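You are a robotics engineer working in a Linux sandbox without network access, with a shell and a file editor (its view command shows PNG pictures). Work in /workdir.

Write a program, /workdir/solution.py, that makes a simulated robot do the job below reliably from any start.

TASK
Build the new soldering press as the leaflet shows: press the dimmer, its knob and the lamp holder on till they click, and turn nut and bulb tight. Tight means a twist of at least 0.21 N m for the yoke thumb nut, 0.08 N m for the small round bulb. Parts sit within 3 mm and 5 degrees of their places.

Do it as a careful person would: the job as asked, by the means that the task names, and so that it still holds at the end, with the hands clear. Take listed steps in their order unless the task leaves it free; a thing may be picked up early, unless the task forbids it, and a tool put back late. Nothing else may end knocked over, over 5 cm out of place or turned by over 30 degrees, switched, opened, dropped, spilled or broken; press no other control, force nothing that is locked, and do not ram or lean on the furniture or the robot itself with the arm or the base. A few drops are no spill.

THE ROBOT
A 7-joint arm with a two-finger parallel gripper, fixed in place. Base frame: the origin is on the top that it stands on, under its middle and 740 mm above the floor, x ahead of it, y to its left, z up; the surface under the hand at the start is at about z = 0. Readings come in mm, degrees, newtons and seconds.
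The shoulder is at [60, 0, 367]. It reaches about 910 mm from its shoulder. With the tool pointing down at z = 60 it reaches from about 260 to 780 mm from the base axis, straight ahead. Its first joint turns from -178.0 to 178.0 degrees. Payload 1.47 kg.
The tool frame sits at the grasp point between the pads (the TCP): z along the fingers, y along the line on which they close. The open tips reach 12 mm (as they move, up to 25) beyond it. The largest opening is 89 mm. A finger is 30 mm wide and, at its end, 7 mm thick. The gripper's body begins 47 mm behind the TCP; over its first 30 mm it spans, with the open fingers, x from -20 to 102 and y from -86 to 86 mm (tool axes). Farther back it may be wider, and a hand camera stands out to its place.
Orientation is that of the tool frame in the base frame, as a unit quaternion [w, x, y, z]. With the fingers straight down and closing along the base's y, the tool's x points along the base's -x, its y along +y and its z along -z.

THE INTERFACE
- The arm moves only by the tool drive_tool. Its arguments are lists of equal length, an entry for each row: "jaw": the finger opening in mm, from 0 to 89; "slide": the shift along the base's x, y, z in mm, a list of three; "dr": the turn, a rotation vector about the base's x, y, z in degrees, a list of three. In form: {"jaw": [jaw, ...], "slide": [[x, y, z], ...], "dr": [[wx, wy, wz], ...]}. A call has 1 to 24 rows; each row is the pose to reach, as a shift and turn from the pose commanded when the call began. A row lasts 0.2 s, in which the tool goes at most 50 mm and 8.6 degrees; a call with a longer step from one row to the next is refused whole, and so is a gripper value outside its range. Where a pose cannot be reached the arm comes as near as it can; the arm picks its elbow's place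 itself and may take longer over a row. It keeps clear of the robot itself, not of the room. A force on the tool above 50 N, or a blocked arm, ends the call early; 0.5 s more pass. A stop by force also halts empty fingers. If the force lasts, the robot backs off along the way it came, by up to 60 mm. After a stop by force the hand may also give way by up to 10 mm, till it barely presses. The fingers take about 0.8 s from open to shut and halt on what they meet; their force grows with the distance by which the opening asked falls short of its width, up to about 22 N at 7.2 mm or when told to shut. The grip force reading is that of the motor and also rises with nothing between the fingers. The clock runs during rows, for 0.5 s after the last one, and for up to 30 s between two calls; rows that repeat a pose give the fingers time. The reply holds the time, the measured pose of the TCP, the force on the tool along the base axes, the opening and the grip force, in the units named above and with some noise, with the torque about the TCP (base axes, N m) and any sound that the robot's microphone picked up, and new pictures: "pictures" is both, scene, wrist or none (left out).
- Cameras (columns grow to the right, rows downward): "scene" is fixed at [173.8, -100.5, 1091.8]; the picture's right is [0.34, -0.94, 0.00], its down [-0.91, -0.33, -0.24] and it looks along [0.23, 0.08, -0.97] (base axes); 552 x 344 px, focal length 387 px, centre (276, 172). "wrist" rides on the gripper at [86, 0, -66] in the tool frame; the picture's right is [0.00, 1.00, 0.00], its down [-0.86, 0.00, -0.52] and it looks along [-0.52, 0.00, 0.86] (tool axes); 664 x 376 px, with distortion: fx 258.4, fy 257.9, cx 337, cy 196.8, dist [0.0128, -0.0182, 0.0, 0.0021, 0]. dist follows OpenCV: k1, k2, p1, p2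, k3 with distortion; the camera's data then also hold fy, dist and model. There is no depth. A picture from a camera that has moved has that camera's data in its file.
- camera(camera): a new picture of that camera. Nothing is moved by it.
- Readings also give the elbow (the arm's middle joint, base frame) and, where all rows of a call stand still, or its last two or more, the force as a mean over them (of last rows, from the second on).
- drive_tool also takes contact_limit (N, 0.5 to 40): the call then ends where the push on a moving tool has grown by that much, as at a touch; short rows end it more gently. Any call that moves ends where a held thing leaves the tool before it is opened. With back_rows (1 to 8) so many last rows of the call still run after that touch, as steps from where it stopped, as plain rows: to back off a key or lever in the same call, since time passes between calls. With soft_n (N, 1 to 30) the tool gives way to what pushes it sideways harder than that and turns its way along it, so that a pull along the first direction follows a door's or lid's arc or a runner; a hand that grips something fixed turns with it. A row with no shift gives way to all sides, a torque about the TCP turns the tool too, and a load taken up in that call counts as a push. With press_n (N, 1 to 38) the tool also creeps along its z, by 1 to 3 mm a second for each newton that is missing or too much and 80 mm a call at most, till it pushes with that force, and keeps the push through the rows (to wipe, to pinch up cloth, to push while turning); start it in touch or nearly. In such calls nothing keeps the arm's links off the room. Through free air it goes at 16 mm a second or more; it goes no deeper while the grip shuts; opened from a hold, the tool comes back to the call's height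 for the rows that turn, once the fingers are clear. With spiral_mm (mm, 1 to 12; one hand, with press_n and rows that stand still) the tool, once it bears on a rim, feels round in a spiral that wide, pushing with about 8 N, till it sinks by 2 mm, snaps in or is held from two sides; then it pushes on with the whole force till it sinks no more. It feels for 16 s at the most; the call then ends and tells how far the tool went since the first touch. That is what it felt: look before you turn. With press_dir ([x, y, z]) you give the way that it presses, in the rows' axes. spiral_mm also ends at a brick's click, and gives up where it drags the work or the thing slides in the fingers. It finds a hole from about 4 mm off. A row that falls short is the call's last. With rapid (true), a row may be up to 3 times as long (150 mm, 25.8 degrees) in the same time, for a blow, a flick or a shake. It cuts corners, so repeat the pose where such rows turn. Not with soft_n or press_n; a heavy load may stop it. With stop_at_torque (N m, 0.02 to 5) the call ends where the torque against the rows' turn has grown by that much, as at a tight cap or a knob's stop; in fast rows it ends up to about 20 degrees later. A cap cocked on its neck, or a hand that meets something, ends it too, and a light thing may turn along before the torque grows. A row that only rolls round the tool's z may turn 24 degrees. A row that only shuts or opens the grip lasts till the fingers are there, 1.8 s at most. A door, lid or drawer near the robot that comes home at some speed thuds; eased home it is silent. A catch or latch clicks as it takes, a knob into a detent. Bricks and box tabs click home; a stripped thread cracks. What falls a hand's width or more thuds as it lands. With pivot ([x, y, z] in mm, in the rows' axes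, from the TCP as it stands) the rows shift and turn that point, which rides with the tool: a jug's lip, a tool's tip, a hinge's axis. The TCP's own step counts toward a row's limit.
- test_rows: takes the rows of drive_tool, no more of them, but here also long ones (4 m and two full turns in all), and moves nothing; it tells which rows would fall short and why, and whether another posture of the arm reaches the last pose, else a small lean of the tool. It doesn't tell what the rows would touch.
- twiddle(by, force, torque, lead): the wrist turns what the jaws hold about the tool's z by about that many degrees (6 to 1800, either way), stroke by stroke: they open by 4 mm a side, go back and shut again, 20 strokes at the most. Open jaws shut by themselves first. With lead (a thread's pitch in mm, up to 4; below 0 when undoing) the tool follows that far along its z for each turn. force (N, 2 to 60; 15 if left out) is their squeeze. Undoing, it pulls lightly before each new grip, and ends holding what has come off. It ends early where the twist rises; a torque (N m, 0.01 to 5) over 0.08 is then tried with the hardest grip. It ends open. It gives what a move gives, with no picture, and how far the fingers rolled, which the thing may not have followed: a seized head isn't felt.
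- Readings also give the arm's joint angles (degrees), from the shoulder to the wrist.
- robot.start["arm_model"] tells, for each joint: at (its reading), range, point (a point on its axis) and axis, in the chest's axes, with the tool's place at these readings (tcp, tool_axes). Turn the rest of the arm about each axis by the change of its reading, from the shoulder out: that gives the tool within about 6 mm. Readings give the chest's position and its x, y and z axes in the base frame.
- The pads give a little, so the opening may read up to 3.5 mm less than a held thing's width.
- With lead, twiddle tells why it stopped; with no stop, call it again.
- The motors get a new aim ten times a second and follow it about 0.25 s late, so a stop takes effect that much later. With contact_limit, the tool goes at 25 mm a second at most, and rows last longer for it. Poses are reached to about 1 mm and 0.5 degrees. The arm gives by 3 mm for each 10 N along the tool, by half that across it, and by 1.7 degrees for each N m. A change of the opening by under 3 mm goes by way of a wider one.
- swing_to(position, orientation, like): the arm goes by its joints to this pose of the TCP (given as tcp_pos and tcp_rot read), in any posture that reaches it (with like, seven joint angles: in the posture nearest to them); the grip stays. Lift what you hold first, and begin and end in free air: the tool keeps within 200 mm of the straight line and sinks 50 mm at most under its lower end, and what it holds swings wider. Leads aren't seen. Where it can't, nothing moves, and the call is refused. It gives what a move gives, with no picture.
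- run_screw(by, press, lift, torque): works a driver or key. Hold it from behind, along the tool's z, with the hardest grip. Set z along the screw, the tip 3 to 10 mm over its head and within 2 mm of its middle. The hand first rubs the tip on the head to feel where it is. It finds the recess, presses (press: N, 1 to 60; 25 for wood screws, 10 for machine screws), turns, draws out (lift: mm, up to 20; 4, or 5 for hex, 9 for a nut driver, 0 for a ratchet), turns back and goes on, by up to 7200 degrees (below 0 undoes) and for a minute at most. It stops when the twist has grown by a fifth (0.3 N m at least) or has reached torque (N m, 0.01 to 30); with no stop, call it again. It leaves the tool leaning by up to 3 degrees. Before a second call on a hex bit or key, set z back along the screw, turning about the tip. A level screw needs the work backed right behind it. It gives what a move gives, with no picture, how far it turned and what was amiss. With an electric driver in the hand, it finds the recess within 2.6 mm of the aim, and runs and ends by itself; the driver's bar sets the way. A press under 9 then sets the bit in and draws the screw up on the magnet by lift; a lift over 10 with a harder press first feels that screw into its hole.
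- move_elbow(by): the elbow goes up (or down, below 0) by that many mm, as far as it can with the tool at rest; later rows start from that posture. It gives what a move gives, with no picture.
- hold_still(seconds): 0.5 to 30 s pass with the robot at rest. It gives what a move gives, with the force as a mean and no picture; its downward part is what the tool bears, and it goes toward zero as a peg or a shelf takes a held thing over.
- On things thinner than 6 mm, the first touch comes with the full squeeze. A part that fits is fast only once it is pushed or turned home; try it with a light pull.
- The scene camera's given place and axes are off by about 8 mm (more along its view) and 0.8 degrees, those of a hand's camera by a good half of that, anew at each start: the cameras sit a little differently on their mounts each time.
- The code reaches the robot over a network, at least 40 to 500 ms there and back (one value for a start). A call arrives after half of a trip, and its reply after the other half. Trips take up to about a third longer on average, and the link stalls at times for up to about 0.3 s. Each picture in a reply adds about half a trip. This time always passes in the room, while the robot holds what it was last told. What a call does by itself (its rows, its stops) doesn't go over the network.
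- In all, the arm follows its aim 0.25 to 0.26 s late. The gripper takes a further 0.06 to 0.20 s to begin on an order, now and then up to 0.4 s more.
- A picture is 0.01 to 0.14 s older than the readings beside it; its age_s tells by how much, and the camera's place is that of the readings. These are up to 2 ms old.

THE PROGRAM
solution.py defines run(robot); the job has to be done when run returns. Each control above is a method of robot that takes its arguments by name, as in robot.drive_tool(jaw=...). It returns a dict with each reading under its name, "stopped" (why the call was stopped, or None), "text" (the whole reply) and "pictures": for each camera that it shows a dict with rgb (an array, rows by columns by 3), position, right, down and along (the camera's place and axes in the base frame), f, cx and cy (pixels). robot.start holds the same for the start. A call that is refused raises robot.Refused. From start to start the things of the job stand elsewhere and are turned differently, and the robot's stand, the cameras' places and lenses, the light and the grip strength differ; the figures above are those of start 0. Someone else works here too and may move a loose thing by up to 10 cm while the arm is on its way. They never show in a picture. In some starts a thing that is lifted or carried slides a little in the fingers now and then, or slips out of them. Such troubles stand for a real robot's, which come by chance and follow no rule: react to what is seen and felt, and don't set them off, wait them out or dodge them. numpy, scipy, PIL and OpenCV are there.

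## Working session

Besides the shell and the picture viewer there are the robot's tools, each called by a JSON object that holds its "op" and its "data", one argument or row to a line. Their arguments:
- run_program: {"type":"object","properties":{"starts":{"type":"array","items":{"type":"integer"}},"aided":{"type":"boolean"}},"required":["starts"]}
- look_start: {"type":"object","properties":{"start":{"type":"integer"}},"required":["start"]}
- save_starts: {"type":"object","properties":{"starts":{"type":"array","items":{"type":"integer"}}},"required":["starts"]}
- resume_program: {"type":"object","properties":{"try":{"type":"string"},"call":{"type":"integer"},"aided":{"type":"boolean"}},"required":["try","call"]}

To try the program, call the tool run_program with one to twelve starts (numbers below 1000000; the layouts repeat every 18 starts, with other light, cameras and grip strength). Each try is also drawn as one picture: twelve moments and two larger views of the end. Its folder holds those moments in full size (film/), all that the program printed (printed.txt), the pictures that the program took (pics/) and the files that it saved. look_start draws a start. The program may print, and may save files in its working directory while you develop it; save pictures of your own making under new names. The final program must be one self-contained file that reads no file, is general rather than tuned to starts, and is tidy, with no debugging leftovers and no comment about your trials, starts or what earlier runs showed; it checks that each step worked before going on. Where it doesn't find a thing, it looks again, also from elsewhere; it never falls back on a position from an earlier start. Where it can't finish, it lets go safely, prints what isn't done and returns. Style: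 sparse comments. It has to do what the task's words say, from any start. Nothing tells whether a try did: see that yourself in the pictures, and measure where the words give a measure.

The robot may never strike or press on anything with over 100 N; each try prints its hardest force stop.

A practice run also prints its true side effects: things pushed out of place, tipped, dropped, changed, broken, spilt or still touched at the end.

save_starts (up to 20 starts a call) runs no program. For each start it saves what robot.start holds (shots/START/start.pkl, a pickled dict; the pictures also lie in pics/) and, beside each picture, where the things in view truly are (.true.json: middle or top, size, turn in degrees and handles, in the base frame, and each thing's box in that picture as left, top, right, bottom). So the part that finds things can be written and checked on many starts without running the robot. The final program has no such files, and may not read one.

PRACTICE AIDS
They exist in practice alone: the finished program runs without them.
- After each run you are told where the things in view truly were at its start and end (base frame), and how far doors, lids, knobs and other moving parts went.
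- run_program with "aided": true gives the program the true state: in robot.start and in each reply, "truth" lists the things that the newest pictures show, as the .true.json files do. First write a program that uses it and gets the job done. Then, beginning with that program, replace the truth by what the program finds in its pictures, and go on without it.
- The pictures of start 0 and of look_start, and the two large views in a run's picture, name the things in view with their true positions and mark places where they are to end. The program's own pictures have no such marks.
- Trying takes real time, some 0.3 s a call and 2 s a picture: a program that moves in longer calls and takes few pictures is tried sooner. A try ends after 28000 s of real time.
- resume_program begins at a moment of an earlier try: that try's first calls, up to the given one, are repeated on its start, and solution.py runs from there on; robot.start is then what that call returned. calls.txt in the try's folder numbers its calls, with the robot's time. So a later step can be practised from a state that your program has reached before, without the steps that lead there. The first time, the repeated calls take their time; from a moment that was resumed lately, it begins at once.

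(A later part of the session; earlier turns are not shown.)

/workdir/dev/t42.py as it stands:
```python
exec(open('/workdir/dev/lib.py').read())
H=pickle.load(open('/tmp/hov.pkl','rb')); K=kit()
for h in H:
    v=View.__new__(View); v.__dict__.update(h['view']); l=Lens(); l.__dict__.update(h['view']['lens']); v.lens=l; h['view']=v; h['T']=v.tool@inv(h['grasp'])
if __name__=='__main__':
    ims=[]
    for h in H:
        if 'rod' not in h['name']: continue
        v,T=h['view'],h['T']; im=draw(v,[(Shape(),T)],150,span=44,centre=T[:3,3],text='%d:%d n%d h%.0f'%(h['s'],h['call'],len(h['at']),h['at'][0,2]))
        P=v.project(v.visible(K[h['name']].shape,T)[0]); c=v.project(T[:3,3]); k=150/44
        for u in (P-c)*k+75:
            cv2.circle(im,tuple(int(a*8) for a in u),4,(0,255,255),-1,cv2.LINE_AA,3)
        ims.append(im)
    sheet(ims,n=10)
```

```bash
cd /workdir && wc -l src/*.py && ls dev | tr '\n' ' ' && ls runs | tail -12 && cat dev/build.py
```

```text
    92 src/10_geometry.py
   206 src/20_shapes.py
   203 src/30_parts.py
   148 src/40_kinematics.py
   211 src/45_fitting.py
    75 src/47_search.py
   204 src/50_arm.py
   323 src/55_watch.py
   217 src/60_grasp.py
   127 src/65_handle.py
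   150 src/68_mount.py
   133 src/69_screw.py
   140 src/70_job.py
  2229 total
allscenes.py arm0.py base0.py build.py cal12.pkl cal12b.pkl cam.py colours.pkl crops.py dragtest.py exp1.py exp2.py exp3.py exp4.py exp5.py exp6.py exp7.py exp8.py fk0.py gripview.py inject.py k.py leaf.py lib.py m1.py m2.py m3.py m4.py m5.py measure.py mont.py p.py pecks.py show.sh skip.py sub.py sum.sh survey0.py t1.py t10.py t11.py t12.py t13.py t14.py t15.py t16.py t17.py t18.py t19.py t2.py t20.py t21.py t22.py t23.py t24.py t25.py t26.py t27.py t28.py t29.py t3.py t30.py t31.py t32.py t33.py t34.py t35.py t36.py t37.py t38.py t39.py t4.py t40.py t41.py t42.py t43.py t5.py t6.py t7.py t8.py t9.py wrap.py 033_start29
033_start30
033_start32
033_start33
033_start34
033_start35
034_start47
034_start48
034_start50
034_start51
034_start52
034_start53
"""build.py [final] | [resume RUN START STEP] [extra dev file ...]"""
import sys,glob,pickle,re,ast
args=sys.argv[1:]; files=sorted(glob.glob('/workdir/src/*.py')); tail=''
if args[:1]==['resume']:
    marks=pickle.load(open('/workdir/runs/%03d_start%s/marks.pkl'%(int(args[1]),args[2]),'rb'))
    m=[m for m in marks if (m['kind']=='state' and m['name']==args[3]) or str(m['call'])==args[3]][0]
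    tail='RESUME = %r\n'%pickle.dumps(m['state']); print('resume at call',m['call']); args=args[4:]
final='final' in args
extra=[f'/workdir/dev/{a}.py' for a in args if a!='final']+([] if final else ['/workdir/dev/wrap.py'])
text='\n\n\n'.join(open(f).read().strip('\n') for f in files+extra)+'\n'+tail
if final:
    text=''.join(l for l in text.splitlines(True) if not l.lstrip().startswith(('note(','checkpoint(','keep('))).replace('restore(builder) or ','')
open('/workdir/solution.py','w').write(text); compile(text,'solution.py','exec'); print(len(text.splitlines()),'lines')
```

```bash
cd /workdir && cat src/68_mount.py && cat dev/t43.py
```

```text
# ---------------------------------------------------------------- mounting

def stairs(top, bottom, rims):
    """Heights on the way down, close together where something may be met."""
    heights = []
    while top > bottom or not heights:
        top = max(bottom, top - (1.3 if any(-3 < top - rim < 7.5 for rim in rims) else 3.5))
        heights.append(top)
    return heights


class Guess:
    """Where a hole may be, given the spots at which it was not. The fingers centre a part along their closing line."""
    GRID = np.stack(np.meshgrid(*[np.linspace(-10, 10, 57)] * 2), -1)

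    def __init__(self, closing, play):
        self.odds = (1 + ((self.GRID ** 2).sum(-1) + (self.GRID @ closing) ** 2) / 8) ** -2.2
        self.play = play

    def next_after(self, missed):
        self.odds *= 1 - 0.9 * np.exp(-np.linalg.norm(self.GRID - np.divide(missed, self.play), axis=-1) ** 4)
        return self.play * self.GRID.reshape(-1, 2)[cv2.GaussianBlur(self.odds, (0, 0), 2).argmax()]


class Fitter(Handler):
    def over_seat(self, step):
        return (inv(self.seat(step)) @ self.tool @ inv(self.grasp))[:3, 3]

    def hover(self, step):
        """Brings the held part over its seat and lines it up; gives the heights between which to let it go."""
        part, parent = self.held, self.things[step.parent]
        for _ in range(4):
            for margin in (0, -2):
                cost, where = self.rate_seat(step, Grasps([self.grasp], [self.width], [0]), margin=margin)
                if np.isfinite(cost[0]):
                    break
            else:
                raise Trouble(f'the {part.name} cannot be seated with this grasp')
            spin = inv(self.seat(step)) @ where[0]
            drop, spin[2, 3] = spin[2, 3], step.rims[0]
            planned = self.seat(step) @ spin @ self.grasp
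            self.go(shift(HOVER * Z) @ planned)
            view = self.snap()
            if not self.refit(self.base, [view]):
                self.find_again(self.base)
                continue
            self.check_grasp(view)
            if parent is not self.base:
                self.refit(parent, [view])
            goal = self.seat(step) @ spin @ self.grasp
            if np.all(np.array(gap(goal, planned)) < (4, 3)):
                goal = shift(6 * Z) @ goal
                self.rows(line(self.aim, goal, 5, 2) + [goal])
                self.settle(goal, 0.45, inv(self.grasp)[:3, 3])
                return drop + step.release
        raise Trouble(f'the {part.name} could not be lined up')

    def lower(self, step, goal, enough, tries):
        """Feels the held part down to a height over its seat; on a rim it tries spot after spot."""
        axes = self.seat(step)[:3, :3]
        inside = max(step.rims[-1] - 8, step.rims[-1] / 2)
        level, wanted, blocked, guess = np.inf, np.zeros(2), 0, None
        for _ in range(tries):
            top = self.over_seat(step)[2]
            heights = stairs(top, goal or -5, step.rims + [0])
            arrived = self.rows([shift((h - top) * axes[:, 2]) @ self.aim for h in heights],
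                                contact_limit=7 if top < inside else 3.5)
            *spot, height = self.over_seat(step)
            note('  at', np.array(spot + [height]), 'F', self.force, '' if arrived else 'touch')
            if arrived or height < enough:
                return True
            if height < level - 3:
                blocked, guess = 0, Guess((self.tool[:3, 1] @ axes)[:2], step.play)
            level, blocked = height, blocked + 1
            if height < inside and blocked > 3:
                return True
            if height < inside or (blocked == 1 and min(abs(height - rim) for rim in step.rims) > 4):
                self.rows([shift(self.tool[:3, 3] - self.aim[:3, 3] + Z) @ self.aim])
                wanted = np.array(spot)
                continue
            last, wanted = wanted, guess.next_after(spot)
            lifted = shift(3 * axes[:, 2]) @ self.aim
            self.rows([lifted, lifted, shift(axes[:, :2] @ (wanted - (last + spot) / 2)) @ lifted])
        return False

    def insert(self, step):
        for tries in (16, 45, 70):
            if self.lower(step, *self.hover(step), tries):
                return
            self.raise_by(step.rims[0] + HOVER - self.over_seat(step)[2], step=5)
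        raise Trouble(f'the {step.part} does not go in')

    def press(self, snaps):
        """Pushes down, harder bit by bit, till a snap is heard."""
        for force in (3, 5, 7, 9, 12):
            if self.snaps > snaps:
                break
            eased = shift(0.15 * self.force * (1, 1, 0)) @ self.aim
            self.rows([eased] * 7, press_n=force, press_dir=[0, 0, -1])
            note('press', force, self.force, 'snaps', self.snaps, 'pops', self.pops)

    def press_knob(self):
        """Presses with the shut fingertips: a grip on the knob would lever the dimmer off."""
        knob = self.parts['knob']
        grasp = frame(Y, X, -Z, (knob.shape.bounds[1, 2] + tip_reach(0)) * Z)
        poses = self.seat(STEPS['knob']) @ knob.spins
        costs = rate(poses, Grasps([grasp], [0], [0]), self.obstacles(knob), 10)[:, 0]
        if not np.isfinite(costs.min()):
            raise Trouble('the knob is out of reach')
        T = poses[np.argmin(costs + [gap(pose @ grasp, self.tool)[1] / 90 for pose in poses])] @ grasp
        snaps = self.snaps
        self.set_jaw(0)
        self.go(shift(25 * Z) @ T)
        self.straight(shift(8 * Z) @ T)
        if not self.touch(shift(-4 * Z) @ T, 2, 1.3):
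            note('tips at', self.tool[:3, 3] - T[:3, 3], self.force)
            self.press(snaps)
        self.back_off()
        self.set_jaw(40)

    def press_again(self, part):
        if part.name == 'knob':
            return self.press_knob()
        grasps, poses = self.grasps_on(part), ways_round(part, part.pose)
        riders = [b for rider in self.parts.values() if rider.parent is part for b in rider.blocks]
        for margin in (6, 3, 0):
            blocks = self.obstacles(part) + moved(np.eye(4), riders, margin)
            costs = rate(shift(-2 * Z) @ poses, grasps, blocks, 4) + grasps.costs
            if np.isfinite(costs.min()):
                break
        else:
            raise Trouble(f'no grasp fits the {part.name}')
        k, g = np.unravel_index(costs.argmin(), costs.shape)
        note('press again', part.name, 'margin', margin, 'slant %.0f' % angle_between(grasps.poses[g][:3, 2], -Z))
        self.reach(part, [], Hold(poses[k], grasps.poses[g], grasps.widths[g]))
        snaps = self.snaps
        self.shut(part)
        self.press(snaps)
        self.let_go()

    def secure(self):
        """Presses the mounted snap-on parts, the nearest first, until all have clicked and none has come off."""
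        parts = [self.parts[name] for name, step in STEPS.items() if step.click and self.parts[name].parent]
        parts = sorted(parts, key=lambda part: gap((part.parent if part.parent in parts else part).pose, self.tool)[0])
        for part in parts * 3:
            if self.snaps - self.pops < len(parts):
                self.press_again(part)
        if self.snaps - self.pops < len(parts):
            raise Trouble('a snap-on part does not click')

exec(open('/workdir/dev/t42.py').read().split("if __name__")[0])
def scan(v,part,T):
    tool=v.tool; pad,y=apply(tool,15*Z),tool[:3,1]
    points,across,_=v.visible(part.shape,T)
    foot=apply(inv(T),points)[:,2]<0.1
    if foot.sum()<3: return None
    where,strength,slope=v.edges_near(points[foot],across[foot],14)
    rate=(slope*np.cross(y,points[foot]-pad)).sum(1)*np.pi/180
    A=np.arange(-4,4.01,0.2)
    return A,np.array([pulls(where,strength,rate*a,0.6)[1].mean() for a in A]),foot.sum(),np.abs(rate).mean()
for h in H:
    s=scan(h['view'],K[h['name']],h['T'])
    print('%2d:%4d %-5s n%2d h%4.0f'%(h['s'],h['call'],h['name'][-4:],len(h['at']),h['at'][0,2]),s and '%2d %.1f '%s[2:]+''.join(' .23456789#'[int(x*10)] for x in s[1][:20])+'|'+''.join(' .23456789#'[int(x*10)] for x in s[1][20:]))
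```

```bash
cd /workdir && cat src/10_geometry.py src/20_shapes.py
```

```text
"""Builds the soldering press. Lengths are in mm, angles in degrees, poses are 4 x 4 matrices."""
from collections import namedtuple
from contextlib import contextmanager, suppress
from functools import cached_property
from itertools import product

import cv2
import numpy as np
from scipy.spatial.transform import Rotation

X, Y, Z = np.eye(3)


def unit(v):
    v = np.asarray(v, float)
    return v / np.maximum(np.linalg.norm(v, axis=-1, keepdims=True), 1e-9)


def shift(*v):
    T = np.eye(4)
    T[:3, 3] = np.ravel(v)
    return T


def turn(axis, angle=1.0):
    T = np.eye(4)
    T[:3, :3] = cv2.Rodrigues(np.radians(np.asarray(axis, float) * angle))[0]
    return T


def frame(x, y, z, origin=(0, 0, 0)):
    T = shift(origin)
    T[:3, :3] = np.array([x, y, z]).T
    return T


def inv(T):
    out = np.eye(4)
    out[:3, :3] = T[:3, :3].T
    out[:3, 3] = -T[:3, :3].T @ T[:3, 3]
    return out


def apply(T, points):
    return np.asarray(points, float) @ T[:3, :3].T + T[:3, 3]


def rotvec(T):
    return Rotation.from_matrix(T[..., :3, :3]).as_rotvec(degrees=True)


def about(point, T):
    return shift(point) @ T @ shift(-np.asarray(point, float))


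def gap(A, B):
    """Distance and angle between two poses."""
    return np.linalg.norm(A[:3, 3] - B[:3, 3]), np.linalg.norm(rotvec(A @ inv(B)))


def blend(A, B, share):
    T = turn(rotvec(B @ inv(A)), share) @ A
    T[:3, 3] = A[:3, 3] + share * (B[:3, 3] - A[:3, 3])
    return T


def line(A, B, step=20.0, angle=5.0):
    d, a = gap(A, B)
    n = max(1, int(np.ceil(max(d / step, a / angle))))
    return [blend(A, B, (i + 1) / n) for i in range(n)]


def angle_between(a, b):
    return np.degrees(np.arccos(np.clip(unit(a) @ unit(b), -1, 1)))


def swing_onto(a, b):
    """The least turn that takes direction a to direction b."""
    axis = np.cross(a, b)
    if np.linalg.norm(axis) < 1e-9:
        axis = np.cross(a, X if abs(a[0]) < 0.9 else Y)
    return turn(unit(axis), angle_between(a, b))


def heading(T):
    return np.degrees(np.arctan2(T[1, 0], T[0, 0]))


def compass(angle):
    return np.array([np.cos(np.radians(angle)), np.sin(np.radians(angle)), 0.0])


# ---------------------------------------------------------------- shapes

CORNERS = np.array([(x, y, z) for x in (-1, 1) for y in (-1, 1) for z in (-1, 1)])


def block(x, y, z):
    low, high = np.array([x, y, z], float).T
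    return shift((low + high) / 2), (high - low) / 2, False


def post(r, z, x=0.0, y=0.0):
    return shift(x, y, sum(z) / 2), np.array([r, r, (z[1] - z[0]) / 2]), True


def moved(T, blocks, grow=0.0):
    return [(T @ B, half + grow, is_round) for B, half, is_round in blocks]


class Shape:
    """Edges and outlines to look for in pictures, and the blocks that make up the body."""

    def __init__(self, pitch=2.5, cover=1.0):
        self.pitch = pitch
        self.cover = cover  # the share of its outline that an open coil fills
        self.creases = np.zeros((0, 12))  # point, direction, normals of the two faces
        self.flanks = np.zeros((0, 6))  # axis x, y, height, radius, normal's radial and axial part
        self.domes = []
        self.blocks = []
        self.holes = []
        self.coats = {}

    def steps(self, length, least=1):
        n = max(least, int(length / self.pitch + 0.37))
        return (np.arange(n)[:, None] + 0.5) / n

    def crease(self, *columns):
        self.creases = np.vstack([self.creases, np.hstack(np.broadcast_arrays(*columns))])

    def edge(self, a, b, one, other):
        a, b = np.array(a, float), np.array(b, float)
        self.crease(a + self.steps(np.linalg.norm(b - a)) * (b - a), unit(b - a), one, other)

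    def ring(self, r, z, x=0.0, y=0.0, one=(0, 1), other=(0, 1)):
        a = 2 * np.pi * self.steps(2 * np.pi * r, 12)
        out = np.cos(a) * X + np.sin(a) * Y
        self.crease(r * out + (x, y, z), np.cross(Z, out), one[0] * out + one[1] * Z, other[0] * out + other[1] * Z)
        return self

    def bore(self, r, z, x=0.0, y=0.0, ends=(0, 1)):
        self.holes.append(post(r, z, x, y))
        for end in ends:
            self.ring(r, z[end], x, y, (0, 2 * end - 1), (0, 2 * end - 1))
        return self

    def paint(self, colour):
        """Gives this colour to the blocks that have none yet."""
        for i in range(len(self.blocks)):
            self.coats.setdefault(i, colour)
        return self

    @cached_property
    def bounds(self):
        points = np.vstack([self.creases[:, :3]] + [apply(T, CORNERS * half) for T, half, _ in self.blocks])
        return np.array([points.min(0), points.max(0)])

    @property
    def middle(self):
        return self.bounds.mean(0)

    @property
    def size(self):
        return self.bounds[1] - self.bounds[0]

    @cached_property
    def balls(self):
        """Spheres that roughly fill the body."""
        found = []
        for T, half, is_round in self.blocks:
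            r = half[0] if is_round and half[2] > half[0] else min(half.min(), 8)
            axes = [np.linspace(r - h, h - r, int(np.ceil(2 * (h - r) / max(r, 6))) + 1) for h in half]
            p = np.stack(np.meshgrid(*axes), -1).reshape(-1, 3)
            if is_round:
                p[:, :2] *= np.minimum(1, (half[0] - r) / (np.hypot(p[:, :1], p[:, 1:2]) + 1e-9))
            found.append(np.column_stack([apply(T, p), np.full(len(p), r)]))
        return np.vstack(found)

    @cached_property
    def spots(self):
        """Points on the painted faces: place, normal, colour."""
        rng, found = np.random.default_rng(0), [np.zeros((0, 9))]
        for i, colour in self.coats.items():
            T, half, is_round = self.blocks[i]
            areas = np.array([half[1] * half[2], half[0] * half[2], half[0] * half[1]])
            n = int(8 * areas.sum() / self.pitch ** 2 / 3) + 1
            normal = np.eye(3)[rng.choice(3, n, p=areas / areas.sum())] * rng.choice((-1, 1), (n, 1))
            p = np.where(normal, normal * half, rng.uniform(-1, 1, (n, 3)) * np.maximum(half - 1.5, 0))
            if is_round:
                out, side = unit(rng.normal(size=(n, 3)) * (1, 1, 0)), normal[:, 2:] == 0
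                p = out * np.where(side, half[0], (half[0] - 1.5) * np.sqrt(rng.random((n, 1)))) + p * Z
                normal = np.where(side, out, normal)
            p = apply(T, p)
            others = self.blocks[:i] + self.blocks[i + 1:] + self.holes
            free = clearance(np.column_stack([p + normal, np.zeros(n)])[:, None], others) > 0.9
            found.append(np.hstack([p, normal @ T[:3, :3].T, np.tile(colour, (n, 1))])[free])
        return np.vstack(found)

    def prism(self, corners, z, foot=True):
        corners = np.column_stack([corners, np.zeros(len(corners))])
        sides = unit(np.cross(np.roll(corners, -1, 0) - corners, Z))
        for i, a in enumerate(corners):
            b = corners[(i + 1) % len(corners)]
            self.edge(a + z[1] * Z, b + z[1] * Z, sides[i], Z)
            if foot:
                self.edge(a + z[0] * Z, b + z[0] * Z, sides[i], -Z)
                self.edge(a + z[0] * Z, a + z[1] * Z, sides[i], sides[i - 1])
        return self

    def box(self, x, y, z, foot=True):
        self.blocks.append(block(x, y, z))
        return self.prism([(x[0], y[0]), (x[1], y[0]), (x[1], y[1]), (x[0], y[1])], z, foot)

    def tee(self, half_bar, half_depth, half_stem, stem_end, height):
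        a, b, c = half_bar, half_depth, half_stem
        side = np.sign(stem_end)
        corners = side * np.array([(-a, -b), (a, -b), (a, b), (c, b), (c, abs(stem_end)), (-c, abs(stem_end)),
                                   (-c, b), (-a, b)])
        self.blocks += [block((-a, a), (-b, b), (0, height)), block((-c, c), sorted((0, stem_end)), (0, height))]
        return self.prism(corners, (0, height))

    def lathe(self, profile, x=0.0, y=0.0, rims=None):
        """A round body from (radius, height) pairs, bottom to top. Its sharp bends, or those named, are edges."""
        p = np.array([(0, profile[0][1])] + list(profile) + [(0, profile[-1][1])], float)
        along = np.diff(p, axis=0)
        normal = unit(along[:, ::-1] * (1, -1))
        for i in range(len(along)):
            if (i and normal[i] @ normal[i - 1] < 0.8) if rims is None else i in rims:
                self.ring(p[i, 0], p[i, 1], x, y, normal[i - 1], normal[i])
            if along[i, 1] > 0:
                spots = p[i] + self.steps(np.linalg.norm(along[i])) * along[i]
                self.flanks = np.vstack([self.flanks] + [(x, y, z, r, *normal[i]) for r, z in spots])
                self.blocks.append(post(min(p[i:i + 2, 0]), p[i:i + 2, 1], x, y))
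        return self

    def dome(self, r, z, lowest):
        self.domes.append((r, z, lowest))
        self.blocks += [post(0.8 * r, (z - 0.6 * r, z + 0.6 * r)), post(0.98 * r, (z - 0.2 * r, z + 0.2 * r))]
        return self

    def add(self, other, T):
        creases = np.hstack([apply(T, other.creases[:, :3])] +
                            [other.creases[:, k:k + 3] @ T[:3, :3].T for k in (3, 6, 9)])
        self.creases = np.vstack([self.creases, creases])
        self.flanks = np.vstack([self.flanks, np.hstack([apply(T, other.flanks[:, :3]), other.flanks[:, 3:]])])
        self.blocks += moved(T, other.blocks)
        return self

    def contour(self, eye):
        """Points on the edges, the directions across them, and which face the eye."""
        c = self.creases
        sight = unit(eye - c[:, :3])
        facing = np.column_stack([(c[:, 6:9] * sight).sum(1), (c[:, 9:] * sight).sum(1)])
        points, across = [c[:, :3]], [unit(np.cross(c[:, 3:6], sight))]
        shown = [(facing.max(1) > 0.08) & (np.abs((c[:, 3:6] * sight).sum(1)) < 0.95)]
        f = self.flanks
        d = eye - f[:, :3]
        cos = (f[:, 3] - f[:, 5] * d[:, 2] / f[:, 4]) / np.maximum(np.hypot(d[:, 0], d[:, 1]), 1e-6)
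        for side in (-1, 1):
            a = (np.arctan2(d[:, 1], d[:, 0]) + side * np.arccos(np.clip(cos, -1, 1)))[:, None]
            out = np.cos(a) * X + np.sin(a) * Y
            points.append(f[:, :3] + f[:, 3:4] * out)
            across.append(f[:, 4:5] * out + f[:, 5:] * Z)
            shown.append((np.abs(cos) < 0.95) & (np.abs(unit(d)[:, 2]) < 0.975))
        for r, z, lowest in self.domes:
            d = eye - z * Z
            lean = r / np.linalg.norm(d)
            a = 2 * np.pi * self.steps(2 * np.pi * r)
            out = apply(swing_onto(Z, d), np.sqrt(1 - lean ** 2) * (np.cos(a) * X + np.sin(a) * Y) + lean * Z)
            points.append(z * Z + r * out)
            across.append(out)
            shown.append(points[-1][:, 2] > lowest)
        return np.vstack(points), np.vstack(across), np.concatenate(shown)


def hidden(points, eye, blocks):
    """Which points have a block between them and the eye."""
    if not blocks or not len(points):
        return np.zeros(len(points), bool)
    T, half, is_round = (np.array(column) for column in zip(*blocks))
    middle = points.mean(0)
    sight = unit(eye - middle)
    offset = T[:, :3, 3] - middle
    off_line = np.linalg.norm(offset - np.maximum(offset @ sight, 0)[:, None] * sight, axis=1)
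    near = off_line < np.linalg.norm(half, axis=1) + np.linalg.norm(points - middle, axis=1).max()
    T, half, is_round = T[near], half[near][:, None], is_round[near]
    p = (points - T[:, None, :3, 3]) @ T[:, :3, :3]
    d = (eye - T[:, None, :3, 3]) @ T[:, :3, :3] - p + 1e-7
    a, b = (-half - p) / d, (half - p) / d
    enter, leave = np.minimum(a, b).max(2), np.maximum(a, b).min(2)
    p, d, r = p[is_round, :, :2], d[is_round, :, :2], half[is_round, :, 0]
    dd, pd = (d * d).sum(2), (p * d).sum(2)
    root = np.sqrt(np.maximum(pd * pd - dd * ((p * p).sum(2) - r * r), 0))
    enter[is_round] = np.maximum(enter[is_round], (-pd - root) / dd)
    leave[is_round] = np.minimum(leave[is_round], (-pd + root) / dd)
    return (np.maximum(enter, 0) + 1e-4 < np.minimum(leave, 1)).any(0)
```

```bash
cd /workdir && cat src/30_parts.py src/45_fitting.py
```

```text
# ---------------------------------------------------------------- the kit

YELLOW, STEEL, ALLOY, BRASS = (210, 170, 90), (100, 98, 95), (190, 188, 180), (165, 132, 50)
BRICK, RED, ORANGE, BROWN = (159, 84, 59), (188, 58, 50), (225, 143, 40), (85, 58, 48)
CREAM, WHITE, GREEN, PINE = (225, 214, 193), (226, 219, 206), (85, 154, 97), (215, 165, 107)
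BLUED = (50, 54, 68)
PLATE = 20.4


class Thing:
    """Something on the bench. Its place is kept in the frame of what carries it."""

    def __init__(self, name, shape):
        self.name, self.shape = name, shape
        self.parent = self.local = None

    @property
    def pose(self):
        return self.local if self.parent is None else self.parent.pose @ self.local

    @pose.setter
    def pose(self, T):
        self.put(T, self.parent)

    def put(self, T, parent=None):
        self.parent, self.local = parent, T if parent is None else inv(parent.pose) @ T

    @property
    def middle(self):
        return apply(self.pose, self.shape.middle)

    @property
    def blocks(self):
        return [] if self.local is None else moved(self.pose, self.shape.blocks)


class Part(Thing):
    """turns: how many ways round it looks the same, 0 if it is round. lies: the tilts it can come to rest in.

    grips: closing axis, width, middle and half size of the faces that the pads may touch.
    least: the score from which it counts as seen; thin and pale parts score more by chance.
    """

    def __init__(self, name, shape, turns, lies, grips, least=0.45):
        super().__init__(name, shape)
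        self.turns, self.grips, self.least = turns, grips, least
        self.spins = np.array([turn(Z, a) for a in range(0, 360, 360 // (turns or 24))])
        self.rests = [self.resting(axis, angle) for axis, angle in [(X, 0)] + lies]
        core = max(shape.blocks, key=lambda b: b[1].prod())[0][:3, 3]
        flips = [(X, 180)] + [(Y, 180), (Z, 180), (X, 90), (X, -90)] * bool(turns)
        self.flips = [about(core, turn(axis, angle)) for axis, angle in flips]
        self.slender = int(shape.size[2] > 100)
        self.lost_at, self.ghost = None, []

    def resting(self, axis, angle):
        T = turn(axis, angle)
        heights = list(apply(T, self.shape.creases[:, :3])[:, 2]) + [T[2, 2] * z - r for r, z, _ in self.shape.domes]
        return shift(*-apply(T, self.shape.middle)[:2], -min(heights)) @ T

    def levelled(self, T):
        """The pose without the slight tilt of a fit; a round part that lies has its x level."""
        z = T[:3, 2]
        if z[2] > 0.995 and not self.slender:
            return about(apply(T, self.shape.middle), swing_onto(z, Z)) @ T
        if not self.turns and abs(z[2]) < 0.995:
            x = unit(np.cross(Z, z))
            return frame(x, np.cross(z, x), z, T[:3, 3])
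        return T

    def yaws(self, rest, step):
        upright = abs(rest[2, 2]) > 0.999
        return [0] if upright and not self.turns else np.arange(0, 360 / (self.turns if upright else 1), step)


def base_shape():
    s = Shape(3).box((-110, 110), (-75, 75), (0, PLATE), foot=False).paint(YELLOW)
    for x in (-42, 42):
        s.lathe([(16.7, PLATE), (16.7, 23.5), (10.6, 23.5), (10.6, 56)], x, 12).bore(5.7, (20, 56), x, 12, [1])
    for x, y, a, b, top in ((0, -36, 20.5, 15.5, 27.5), (-80, -34, 15.5, 27.5, 26.3)):
        corners = np.array([(-1, -1), (1, -1), (1, 1), (-1, 1)])
        s.prism(corners * (a + 3, b + 3) + (x, y), (PLATE, top)).prism(corners[::-1] * (a, b) + (x, y), (PLATE, top))
        for k in (-1, 1):
            s.blocks += [block(sorted((x + k * a, x + k * (a + 3))), (y - b - 3, y + b + 3), (20, top)),
                         block((x - a, x + a), sorted((y + k * b, y + k * (b + 3))), (20, top))]
    s.lathe([(18.6, PLATE), (18.6, 31.6)], 82.2, -35.8).bore(8.4, (20, 31.6), 82.2, -35.8, [1])
    return s.box((-24.7, 24.7), (43.3, 70.7), (PLATE, 200)).lathe([(3.8, 200), (3.8, 230)], 0, 57)


def stand_shape():
    return Shape(3).box((-52, 52), (-130, 130), (0, 30)).lathe([(12, 30), (12, 130)], 0, 100)


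def rack_shape():
    return Shape(3).box((-27, 27), (-100, 100), (0, 28)).ring(12.3, 28, 0, -70).ring(8.3, 28).ring(13.3, 28, 0, 70)


def leaflet_shape():
    s, normal = Shape(6), unit((0, -268, 145))
    corners = np.array([(-210.5, 0, 0), (210.5, 0, 0), (210.5, 145, 268), (-210.5, 145, 268)])
    for a, b in zip(corners, np.roll(corners, -1, 0)):
        s.edge(a, b, normal, normal)
    s.blocks = (moved(turn(X, 61.6), [block((-210, 210), (2, 305), (-8, -0.5))])
                + moved(shift(0, 192, 0) @ turn(X, 105), [block((-210, 210), (0, 230), (0, 40))])
                + [block((-210, 210), (8, 192), (0, 3))])
    return s


def kit():
    anvil = Shape(2).box((-19.6, 19.6), (-14.6, 14.6), (0, 30)).paint(STEEL)
    grooved = [(-20, 0), (20, 0), (20, 12), (6.5, 12), (6.5, 9.7), (-6.5, 9.7), (-6.5, 12), (-20, 12)]
    nest = Shape(2).add(Shape(2).prism(grooved, (-13, 13)), turn(X, 90))
    nest.blocks += [block(x, (-13, 13), (0, z)) for x, z in (((-20, -6.5), 12), ((6.5, 20), 12), ((-20, 20), 9.7))]
    carriage = Shape(3).tee(58, 14, 22, -70, 34).bore(12.3, (0, 34), 0, -48).paint(PINE)
    yoke = Shape(3).tee(56, 13, 16, 60, 12).bore(4.6, (0, 12), 0, 45).paint(ALLOY)
    for k in (-1, 1):
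        anvil.lathe([(2.5, 30), (2.5, 36), (1.3, 38)], 14 * k)
        nest.bore(2.8, (0, 12), 14 * k).paint(BRICK)
        carriage.bore(6.3, (0, 34), 42 * k)
        yoke.bore(4.5, (0, 12), 42 * k)
    dimmer = Shape(2).box((-15, 15), (-27, 27), (0, 20)).paint(CREAM)
    dimmer.box((-10.7, 10.7), (14.5, 24.6), (20, 27.7)).paint(GREEN).lathe([(3, 20), (3, 32)], 0, -11)
    knob = Shape(2).lathe([(11, 0), (11, 16.6), (9.4, 18)]).bore(3.2, (0, 12), ends=[0]).paint(RED)
    holder = Shape(2).lathe([(7, 0), (7, 10.4)]).paint(BRASS)
    holder.lathe([(17.5, 10.4), (17.5, 42)]).bore(13.4, (20, 42), ends=[1]).paint(BROWN)
    bulb = Shape(2).lathe([(10, 0), (12.5, 6), (12.5, 19), (14.6, 21), (16.2, 26), (17.4, 32), (19.5, 38)], rims=[1])
    bulb.dome(22.3, 51.3, 38).paint(WHITE)
    rod = Shape(3).lathe([(6, 0), (6, 180), (4, 180), (4, 193), (2, 197)])
    spacer = Shape(2).lathe([(10.4, 0), (10.4, 26)]).bore(6.5, (0, 26)).paint(WHITE)
    spring = Shape(2, 0.75).lathe([(8.6, 1.2), (8.6, 39.2)]).paint(BLUED)
    nut = Shape(2).lathe([(8, 0), (8, 5), (14.8, 5), (14.8, 16)]).bore(4.4, (0, 16)).paint(BRASS)
    guard = Shape(2).lathe([(11.7, 0), (11.7, 21), (20, 21), (20, 32)]).bore(8.5, (0, 32)).paint(ORANGE)
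    iron = Shape(3).lathe([(8, 0), (8, 94), (13, 94), (13, 155), (10.5, 194), (6.5, 194), (6.5, 204)])

    def barrel(width, low, high):
        return [(X, width, (0, 0, (low + high) / 2), (0, 0, (high - low) / 2))]

    def brick(x, y, z):
        return [(X, x, (0, 0, z / 2), (0, y / 2, z / 2)), (Y, y, (0, 0, z / 2), (x / 2, 0, z / 2))]

    def tee(stem, bar, middle, reach, z):
        return [(X, stem, (0, middle, z / 2), (0, reach, z / 2))] + [
            (Y, bar, (x, 0, z / 2), (16, 0, z / 2)) for x in (-40, 40)]

    side, over = (X, 90), (X, 180)
    parts = [Part('anvil', anvil, 2, [side, (Y, 90), (X, 152)], brick(40, 30, 30)),
             Part('nest', nest, 2, [side, (Y, 90), over], brick(40, 26, 12)),
             Part('dimmer', dimmer, 1, [(Y, 90), (Y, -90), side, (X, -90), (Y, 146), (Y, -146)], brick(30, 54, 20),
                  0.6),
             Part('knob', knob, 0, [side, over], barrel(22, 0, 16.6)),
             Part('holder', holder, 0, [side, over, (X, 45)], barrel(36, 11, 42)),
             Part('bulb', bulb, 0, [(X, 78)], barrel(44.6, 51.3, 51.3)),
             Part('carriage', carriage, 1, [(X, -90)], tee(44, 28, -42, 27, 34), 0.6),
             Part('yoke', yoke, 1, [side], tee(32, 26, 37, 23, 12), 0.6),
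             Part('nut', nut, 0, [side, over], barrel(29.8, 5, 16)),
             Part('guard', guard, 0, [(X, 69), side, over], barrel(40, 21, 32)),
             Part('iron', iron, 0, [side], barrel(26, 100, 160), 0.6)]
    for k in ('left', 'right'):
        parts += [Part(k + ' rod', rod, 0, [side, (X, 83), (X, 76), (X, 67)], barrel(12, 90, 180), 0.58),
                  Part(k + ' spacer', spacer, 0, [side], barrel(20.8, 0, 26), 0.55),
                  Part(k + ' spring', spring, 0, [side], barrel(19, 0, 40), 0.6)]
    return {part.name: part for part in parts}


STAND_PLACES = {'left rod': (-28, 25, 4), 'right rod': (28, 25, 4), 'left spring': (-28, -40, 30),
                'right spring': (28, -40, 30), 'left spacer': (-28, -100, 30), 'right spacer': (28, -100, 30),
                'iron': (0, 100, 36)}
RACK_PLACES = {'guard': (0, -70, 8), 'holder': (0, 0, 17.6), 'bulb': (0, 70, 8)}


Thread = namedtuple('Thread', 'pitch torque')


class Step:
    """The part's seat on what carries it; the heights over it of the rims on the way, and those for letting go.

    play: how far off its hole the part may be and still go in.
    """

    def __init__(self, part, parent, seat, rims, release=(0, 2.5), play=0.7, click=False, slides=False, thread=None,
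                 covers=None):
        self.part, self.parent, self.seat, self.rims, self.play = part, parent, shift(seat), rims, play
        self.release, self.click, self.slides, self.thread = np.array(release), click, slides, thread
        self.covers = covers or parent


STEPS = {step.part: step for step in [
    Step('anvil', 'base', (0, -36, PLATE), [7]),
    Step('nest', 'anvil', (0, 0, 30), [8]),
    Step('dimmer', 'base', (-80, -34, PLATE), [6], click=True),
    Step('knob', 'dimmer', (0, -11, 20), [12], (5, 7.5), click=True),
    Step('holder', 'base', (82.2, -35.8, 21.2), [10.4], click=True),
    Step('bulb', 'holder', (0, 0, 21), [21], (12, 17), 1.8, thread=Thread(3.6, 0.1)),
    Step('left rod', 'base', (-42, 12, PLATE), [35.6]),
    Step('right rod', 'base', (42, 12, PLATE), [35.6]),
    Step('left spacer', 'left rod', (0, 0, 35.6), [161.4, 144.4], slides=True),
    Step('right spacer', 'right rod', (0, 0, 35.6), [161.4, 144.4], slides=True),
    Step('left spring', 'left rod', (0, 0, 61.6), [135.4, 118.4], slides=True),
    Step('right spring', 'right rod', (0, 0, 61.6), [135.4, 118.4], slides=True),
    Step('carriage', 'base', (0, 12, 122), [95.4, 78.4]),
    Step('yoke', 'base', (0, 12, 200), [30, 17.4], covers='carriage'),
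    Step('nut', 'base', (0, 57, 212), [18], (6, 9), thread=Thread(1.25, 0.28), covers='yoke'),
    Step('guard', 'carriage', (0, -48, 13), [21]),
    Step('iron', 'guard', (0, 0, -62), [94])]}
# ---------------------------------------------------------------- fitting shapes to pictures

def finger_blocks(opening):
    y, z = opening / 2, tip_reach(opening)
    one = [((-16.5, 16.5), (y - 0.6, y + 8), (z - 18, z + 1.2)), ((-17, 17), (y - 0.6, y + 15), (z - 45, z - 15)),
           ((-20, 20), (y - 1, y + 26), (z - 60, z - 38)), ((-20, 20), (y - 6, y + 44), (z - 100, z - 54))]
    return [block(x, sorted(side * np.array(ys)), zs) for x, ys, zs in one for side in (-1, 1)]


def likeness(rgb, colour):
    """How well pixels match a colour, from 0 to 1, whatever the shade or the glare."""
    def hue(c):
        r, g, b = np.moveaxis(np.log(c + 25), -1, 0)
        return (r - g) / 0.085, (b - g) / 0.13, (r + g) / 0.6

    seen = hue(np.asarray(rgb, np.float32))
    misses = [sum((a - b) ** 2 for a, b in zip(seen, hue(np.hypot(colour, glare, dtype=np.float32))))
              for glare in (0, 45, 75)]
    return np.exp(-0.5 * np.min(misses, 0))


class Lens:
    """Corrections to a camera's given place and to its colours."""

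    def __init__(self):
        self.mount, self.drift, self.gain = np.eye(4), np.eye(4), np.ones(3, np.float32)
        self.pairs = [np.eye(3, 7)]

    def compare(self, place, tool):
        """Learns how far, along the base's axes, the given places lie off those that the arm's readings imply."""
        self.pairs.append(np.column_stack([tool[:3, :3], np.eye(3), place - (tool @ CAMERA)[:3, 3]]))
        rows = np.vstack(self.pairs)
        self.drift = shift(-np.linalg.lstsq(rows[:, :6], rows[:, 6], rcond=None)[0][3:])


class View:
    def __init__(self, picture, lens, tool=None, opening=89.0):
        self.rgb = picture['rgb']
        self.given = frame(picture['right'], picture['down'], picture['along'], picture['position'])
        self.lens = lens
        self.focus = np.array([picture['f'], picture.get('fy', picture['f'])])
        self.centre = np.array([picture['cx'], picture['cy']]) - 0.5
        self.dist = picture.get('dist', np.zeros(5))
        self.size = np.array(self.rgb.shape[1::-1])
        self.tool = tool
        self.fingers = [] if tool is None else moved(tool, finger_blocks(opening))
        self.tone = cv2.GaussianBlur(np.sqrt(self.rgb.astype(np.float32) + 6) * 16, (0, 0), 0.6)

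    @property
    def camera(self):
        return self.lens.drift @ self.given @ self.lens.mount

    @property
    def eye(self):
        return self.camera[:3, 3]

    def project(self, points):
        p = apply(inv(self.camera), points)
        depth = np.maximum(p[..., 2], 1)
        x, y = np.clip(p[..., 0] / depth, -2, 2), np.clip(p[..., 1] / depth, -2, 2)
        k1, k2, p1, p2, k3 = self.dist
        r2 = x * x + y * y
        s = np.minimum(r2, 2.6)
        g = 1 + s * (k1 + s * (k2 + s * k3))
        bent = np.stack([x * g + 2 * p1 * x * y + p2 * (r2 + 2 * x * x),
                         y * g + 2 * p2 * x * y + p1 * (r2 + 2 * y * y)], -1)
        return self.centre + self.focus * bent

    def inside(self, pixels, margin=3):
        return ((pixels > margin) & (pixels < self.size - 1 - margin)).all(-1)

    def sample(self, image, pixels):
        return cv2.remap(image, pixels.astype(np.float32), None, cv2.INTER_LINEAR, borderMode=cv2.BORDER_REPLICATE)

    def on_plane(self, pixels, height):
        flat = (np.asarray(pixels, float) - self.centre) / self.focus
        rays = np.concatenate([flat, np.ones(flat.shape[:-1] + (1,))], -1) @ self.camera[:3, :3].T
        return self.eye + rays * (height - self.eye[2]) / np.minimum(rays[..., 2:], -1e-3)

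    def open_sight(self, screens):
        """1 where neither the fingers nor the screens are in the picture."""
        mask = np.ones(self.rgb.shape[:2], np.float32)
        for T, half, _ in self.fingers + list(screens):
            corners = apply(T, CORNERS * half)
            ahead = apply(inv(self.camera), corners)[:, 2] > 5
            if ahead.sum() > 2:
                cv2.fillConvexPoly(mask, cv2.convexHull(self.project(corners[ahead]).astype(np.int32)), 0)
        return mask

    def visible(self, shape, T, screens=()):
        points, across, shown = shape.contour(apply(inv(T), self.eye))
        points, across = apply(T, points), across @ T[:3, :3].T
        shown &= self.inside(self.project(points))
        own = moved(T, shape.blocks, -0.25)
        shown[shown] = ~hidden(points[shown], self.eye, own + self.fingers + list(screens))
        return points[shown], across[shown], shown

    def colours(self, shape, T, screens=()):
        """The colours seen on the shape's upward faces, and those it is painted with."""
        points, normals = apply(T, shape.spots[:, :3]), shape.spots[:, 3:6] @ T[:3, :3].T
        shown = (normals[:, 2] > (0.5 if shape.cover == 1 else -1)) & self.inside(self.project(points))
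        shown &= (normals * unit(self.eye - points)).sum(1) > 0.35
        shown[shown] = ~hidden((points + normals)[shown], self.eye,
                               moved(T, shape.blocks) + self.fingers + list(screens))
        columns, rows = np.round(self.project(points[shown])).astype(int).T
        return self.rgb[rows, columns] * self.lens.gain, shape.spots[shown, 6:]

    def edges_near(self, points, across, reach):
        """Offsets (px) and strengths of the edges found across each point, and how the offset moves with it."""
        pixels = self.project(points)
        slope = np.stack([self.project(points + 0.1 * e) - pixels for e in np.eye(3)], 2) * 10
        along = unit(np.einsum('nij,nj->ni', slope, np.cross(across, unit(self.eye - points))))
        normal = along[:, ::-1] * (1, -1)
        offsets = np.arange(-reach - 1.5, reach + 1.6, 0.5)
        track = pixels[:, None] + offsets[:, None] * normal[:, None]
        left, middle, right = (self.sample(self.tone, track + s * along[:, None]) for s in (-1.2, 0, 1.2))
        mean = (left + middle + right) / 3
        step = np.linalg.norm(mean[:, 2:] - mean[:, :-2], axis=2)
        sideways = np.linalg.norm(left - right, axis=2)[:, 1:-1] / 2.4
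        a, b, c = step[:, :-2], step[:, 1:-1], step[:, 2:]
        peak = (b >= a) & (b > c)
        where = offsets[2:-2] + 0.25 * (a - c) / np.minimum(a - 2 * b + c, -1e-6) * peak
        clean = np.maximum(b - 2 * sideways[:, 1:-1], 0)
        strength = peak * clean ** 2 / (clean ** 2 + 25) * (0.5 + 0.5 * b / (step.max(1, keepdims=True) + 1e-6))
        return where, strength, np.einsum('ni,nij->nj', normal, slope)


def pulls(where, strength, offset, width):
    """Each point's distance to its likeliest edge, and the trust in it."""
    miss = where - offset[:, None]
    weight = strength * np.exp(-0.5 * (miss / width) ** 2)
    total = weight.sum(1)
    return (weight * miss).sum(1) / (total + 1e-9), weight.max(1) * np.minimum(total / (total + 0.02), 1)


class Fit:
    def __init__(self, pose, support, count, spread):
        self.pose, self.support, self.count, self.spread = pose, support, count, spread


def fit(shape, start, views, slack, screens=(), axes=np.eye(4), pivot=None, widths=(4, 2, 1, 0.6)):
    """The pose near the start at which the shape's edges lie on the pictures' edges.

    slack holds the expected errors of the start: three shifts and three turns along the given axes.
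    """
    pivot = apply(start, shape.creases[:, :3].mean(0)) if pivot is None else pivot
    basis = np.kron(np.eye(2), axes[:3, :3]) * np.multiply(slack, [1, 1, 1] + [np.pi / 180] * 3)
    x, T = np.zeros(6), start
    for width in widths:
        rows, found = [], []
        for view in views:
            points, across, _ = view.visible(shape, T, screens)
            if len(points) > 3:
                where, strength, slope = view.edges_near(points, across, np.ceil(2.2 * width))
                rows.append(np.hstack([slope, np.cross(points - pivot - basis[:3] @ x, slope)]) @ basis)
                found.append((where, strength))
        if not rows:
            return Fit(start, 0.0, 0, np.array(slack, float))
        J, dx = np.vstack(rows), np.zeros(6)
        where, strength = (np.vstack(column) for column in zip(*found))
        for _ in range(6):
            miss, trust = pulls(where, strength, J @ dx, width)
            W = J.T * trust / (0.6 + 0.35 * width) ** 2
            H = W @ J + np.eye(6)
            dx = dx + np.linalg.solve(H, W @ miss - x - dx)
        x = x + dx
        twist = basis @ x
        T = shift(twist[:3]) @ about(pivot, turn(np.degrees(twist[3:]))) @ start
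    trust = pulls(where, strength, J @ dx, 0.8)[1]
    return Fit(T, trust.mean(), len(trust), np.sqrt(np.diag(np.linalg.inv(H))) * slack)


def colour_match(shape, T, views, screens=()):
    seen, painted = (np.vstack(column) for column in zip(*(view.colours(shape, T, screens) for view in views)))
    coats = [(painted == colour).all(1) for colour in np.unique(painted, axis=0)]
    shares = [likeness(seen[coat], painted[coat][0]).mean() for coat in coats]
    trust = min(1, len(seen) / 10)
    return trust * np.average(shares, weights=np.sqrt(np.sum(coats, 1))) + 0.5 * (1 - trust) if coats else 0.5


def calibrate(things, views, lens, widths):
    """Fits the camera's mount together with the places of things that stand on the bench."""
    poses = [T for _, T in things]
    slack = np.array([5, 5, 10, 0.015, 0.015, 0.015] + [30, 30, 0.5, 0.2] * len(things))
    x = np.zeros(len(slack))
    for width in widths:
        rows, found = [], []
        for view in views:
            for k, ((shape, _), T) in enumerate(zip(things, poses)):
                others = sum((moved(P, s.blocks) for (s, _), P in zip(things, poses) if P is not T), [])
                points, across, _ = view.visible(shape, T, others)
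                if len(points) > 3:
                    where, strength, slope = view.edges_near(points, across, np.ceil(2.2 * width))
                    R = view.camera[:3, :3]
                    J = np.zeros((len(points), len(slack)))
                    J[:, :6] = -np.hstack([slope @ R, np.cross(points - view.eye, slope) @ R])
                    J[:, 6 + 4 * k:10 + 4 * k] = np.column_stack([slope, np.cross(points - T[:3, 3], slope)[:, 2]])
                    rows.append(J * slack)
                    found.append((where, strength))
        J, dx = np.vstack(rows), np.zeros(len(slack))
        where, strength = (np.vstack(column) for column in zip(*found))
        for _ in range(6):
            miss, trust = pulls(where, strength, J @ dx, width)
            W = J.T * trust / (0.6 + 0.35 * width) ** 2
            dx = dx + np.linalg.solve(W @ J + np.eye(len(slack)), W @ miss - x - dx)
        x, step = x + dx, dx * slack
        lens.mount = lens.mount @ shift(step[:3]) @ turn(np.degrees(step[3:6]))
        poses = [shift(s[:3]) @ T @ turn(Z, np.degrees(s[3])) for s, T in zip(step[6:].reshape(-1, 4), poses)]
    return poses, pulls(where, strength, J @ dx, 0.8)[1].mean()
```

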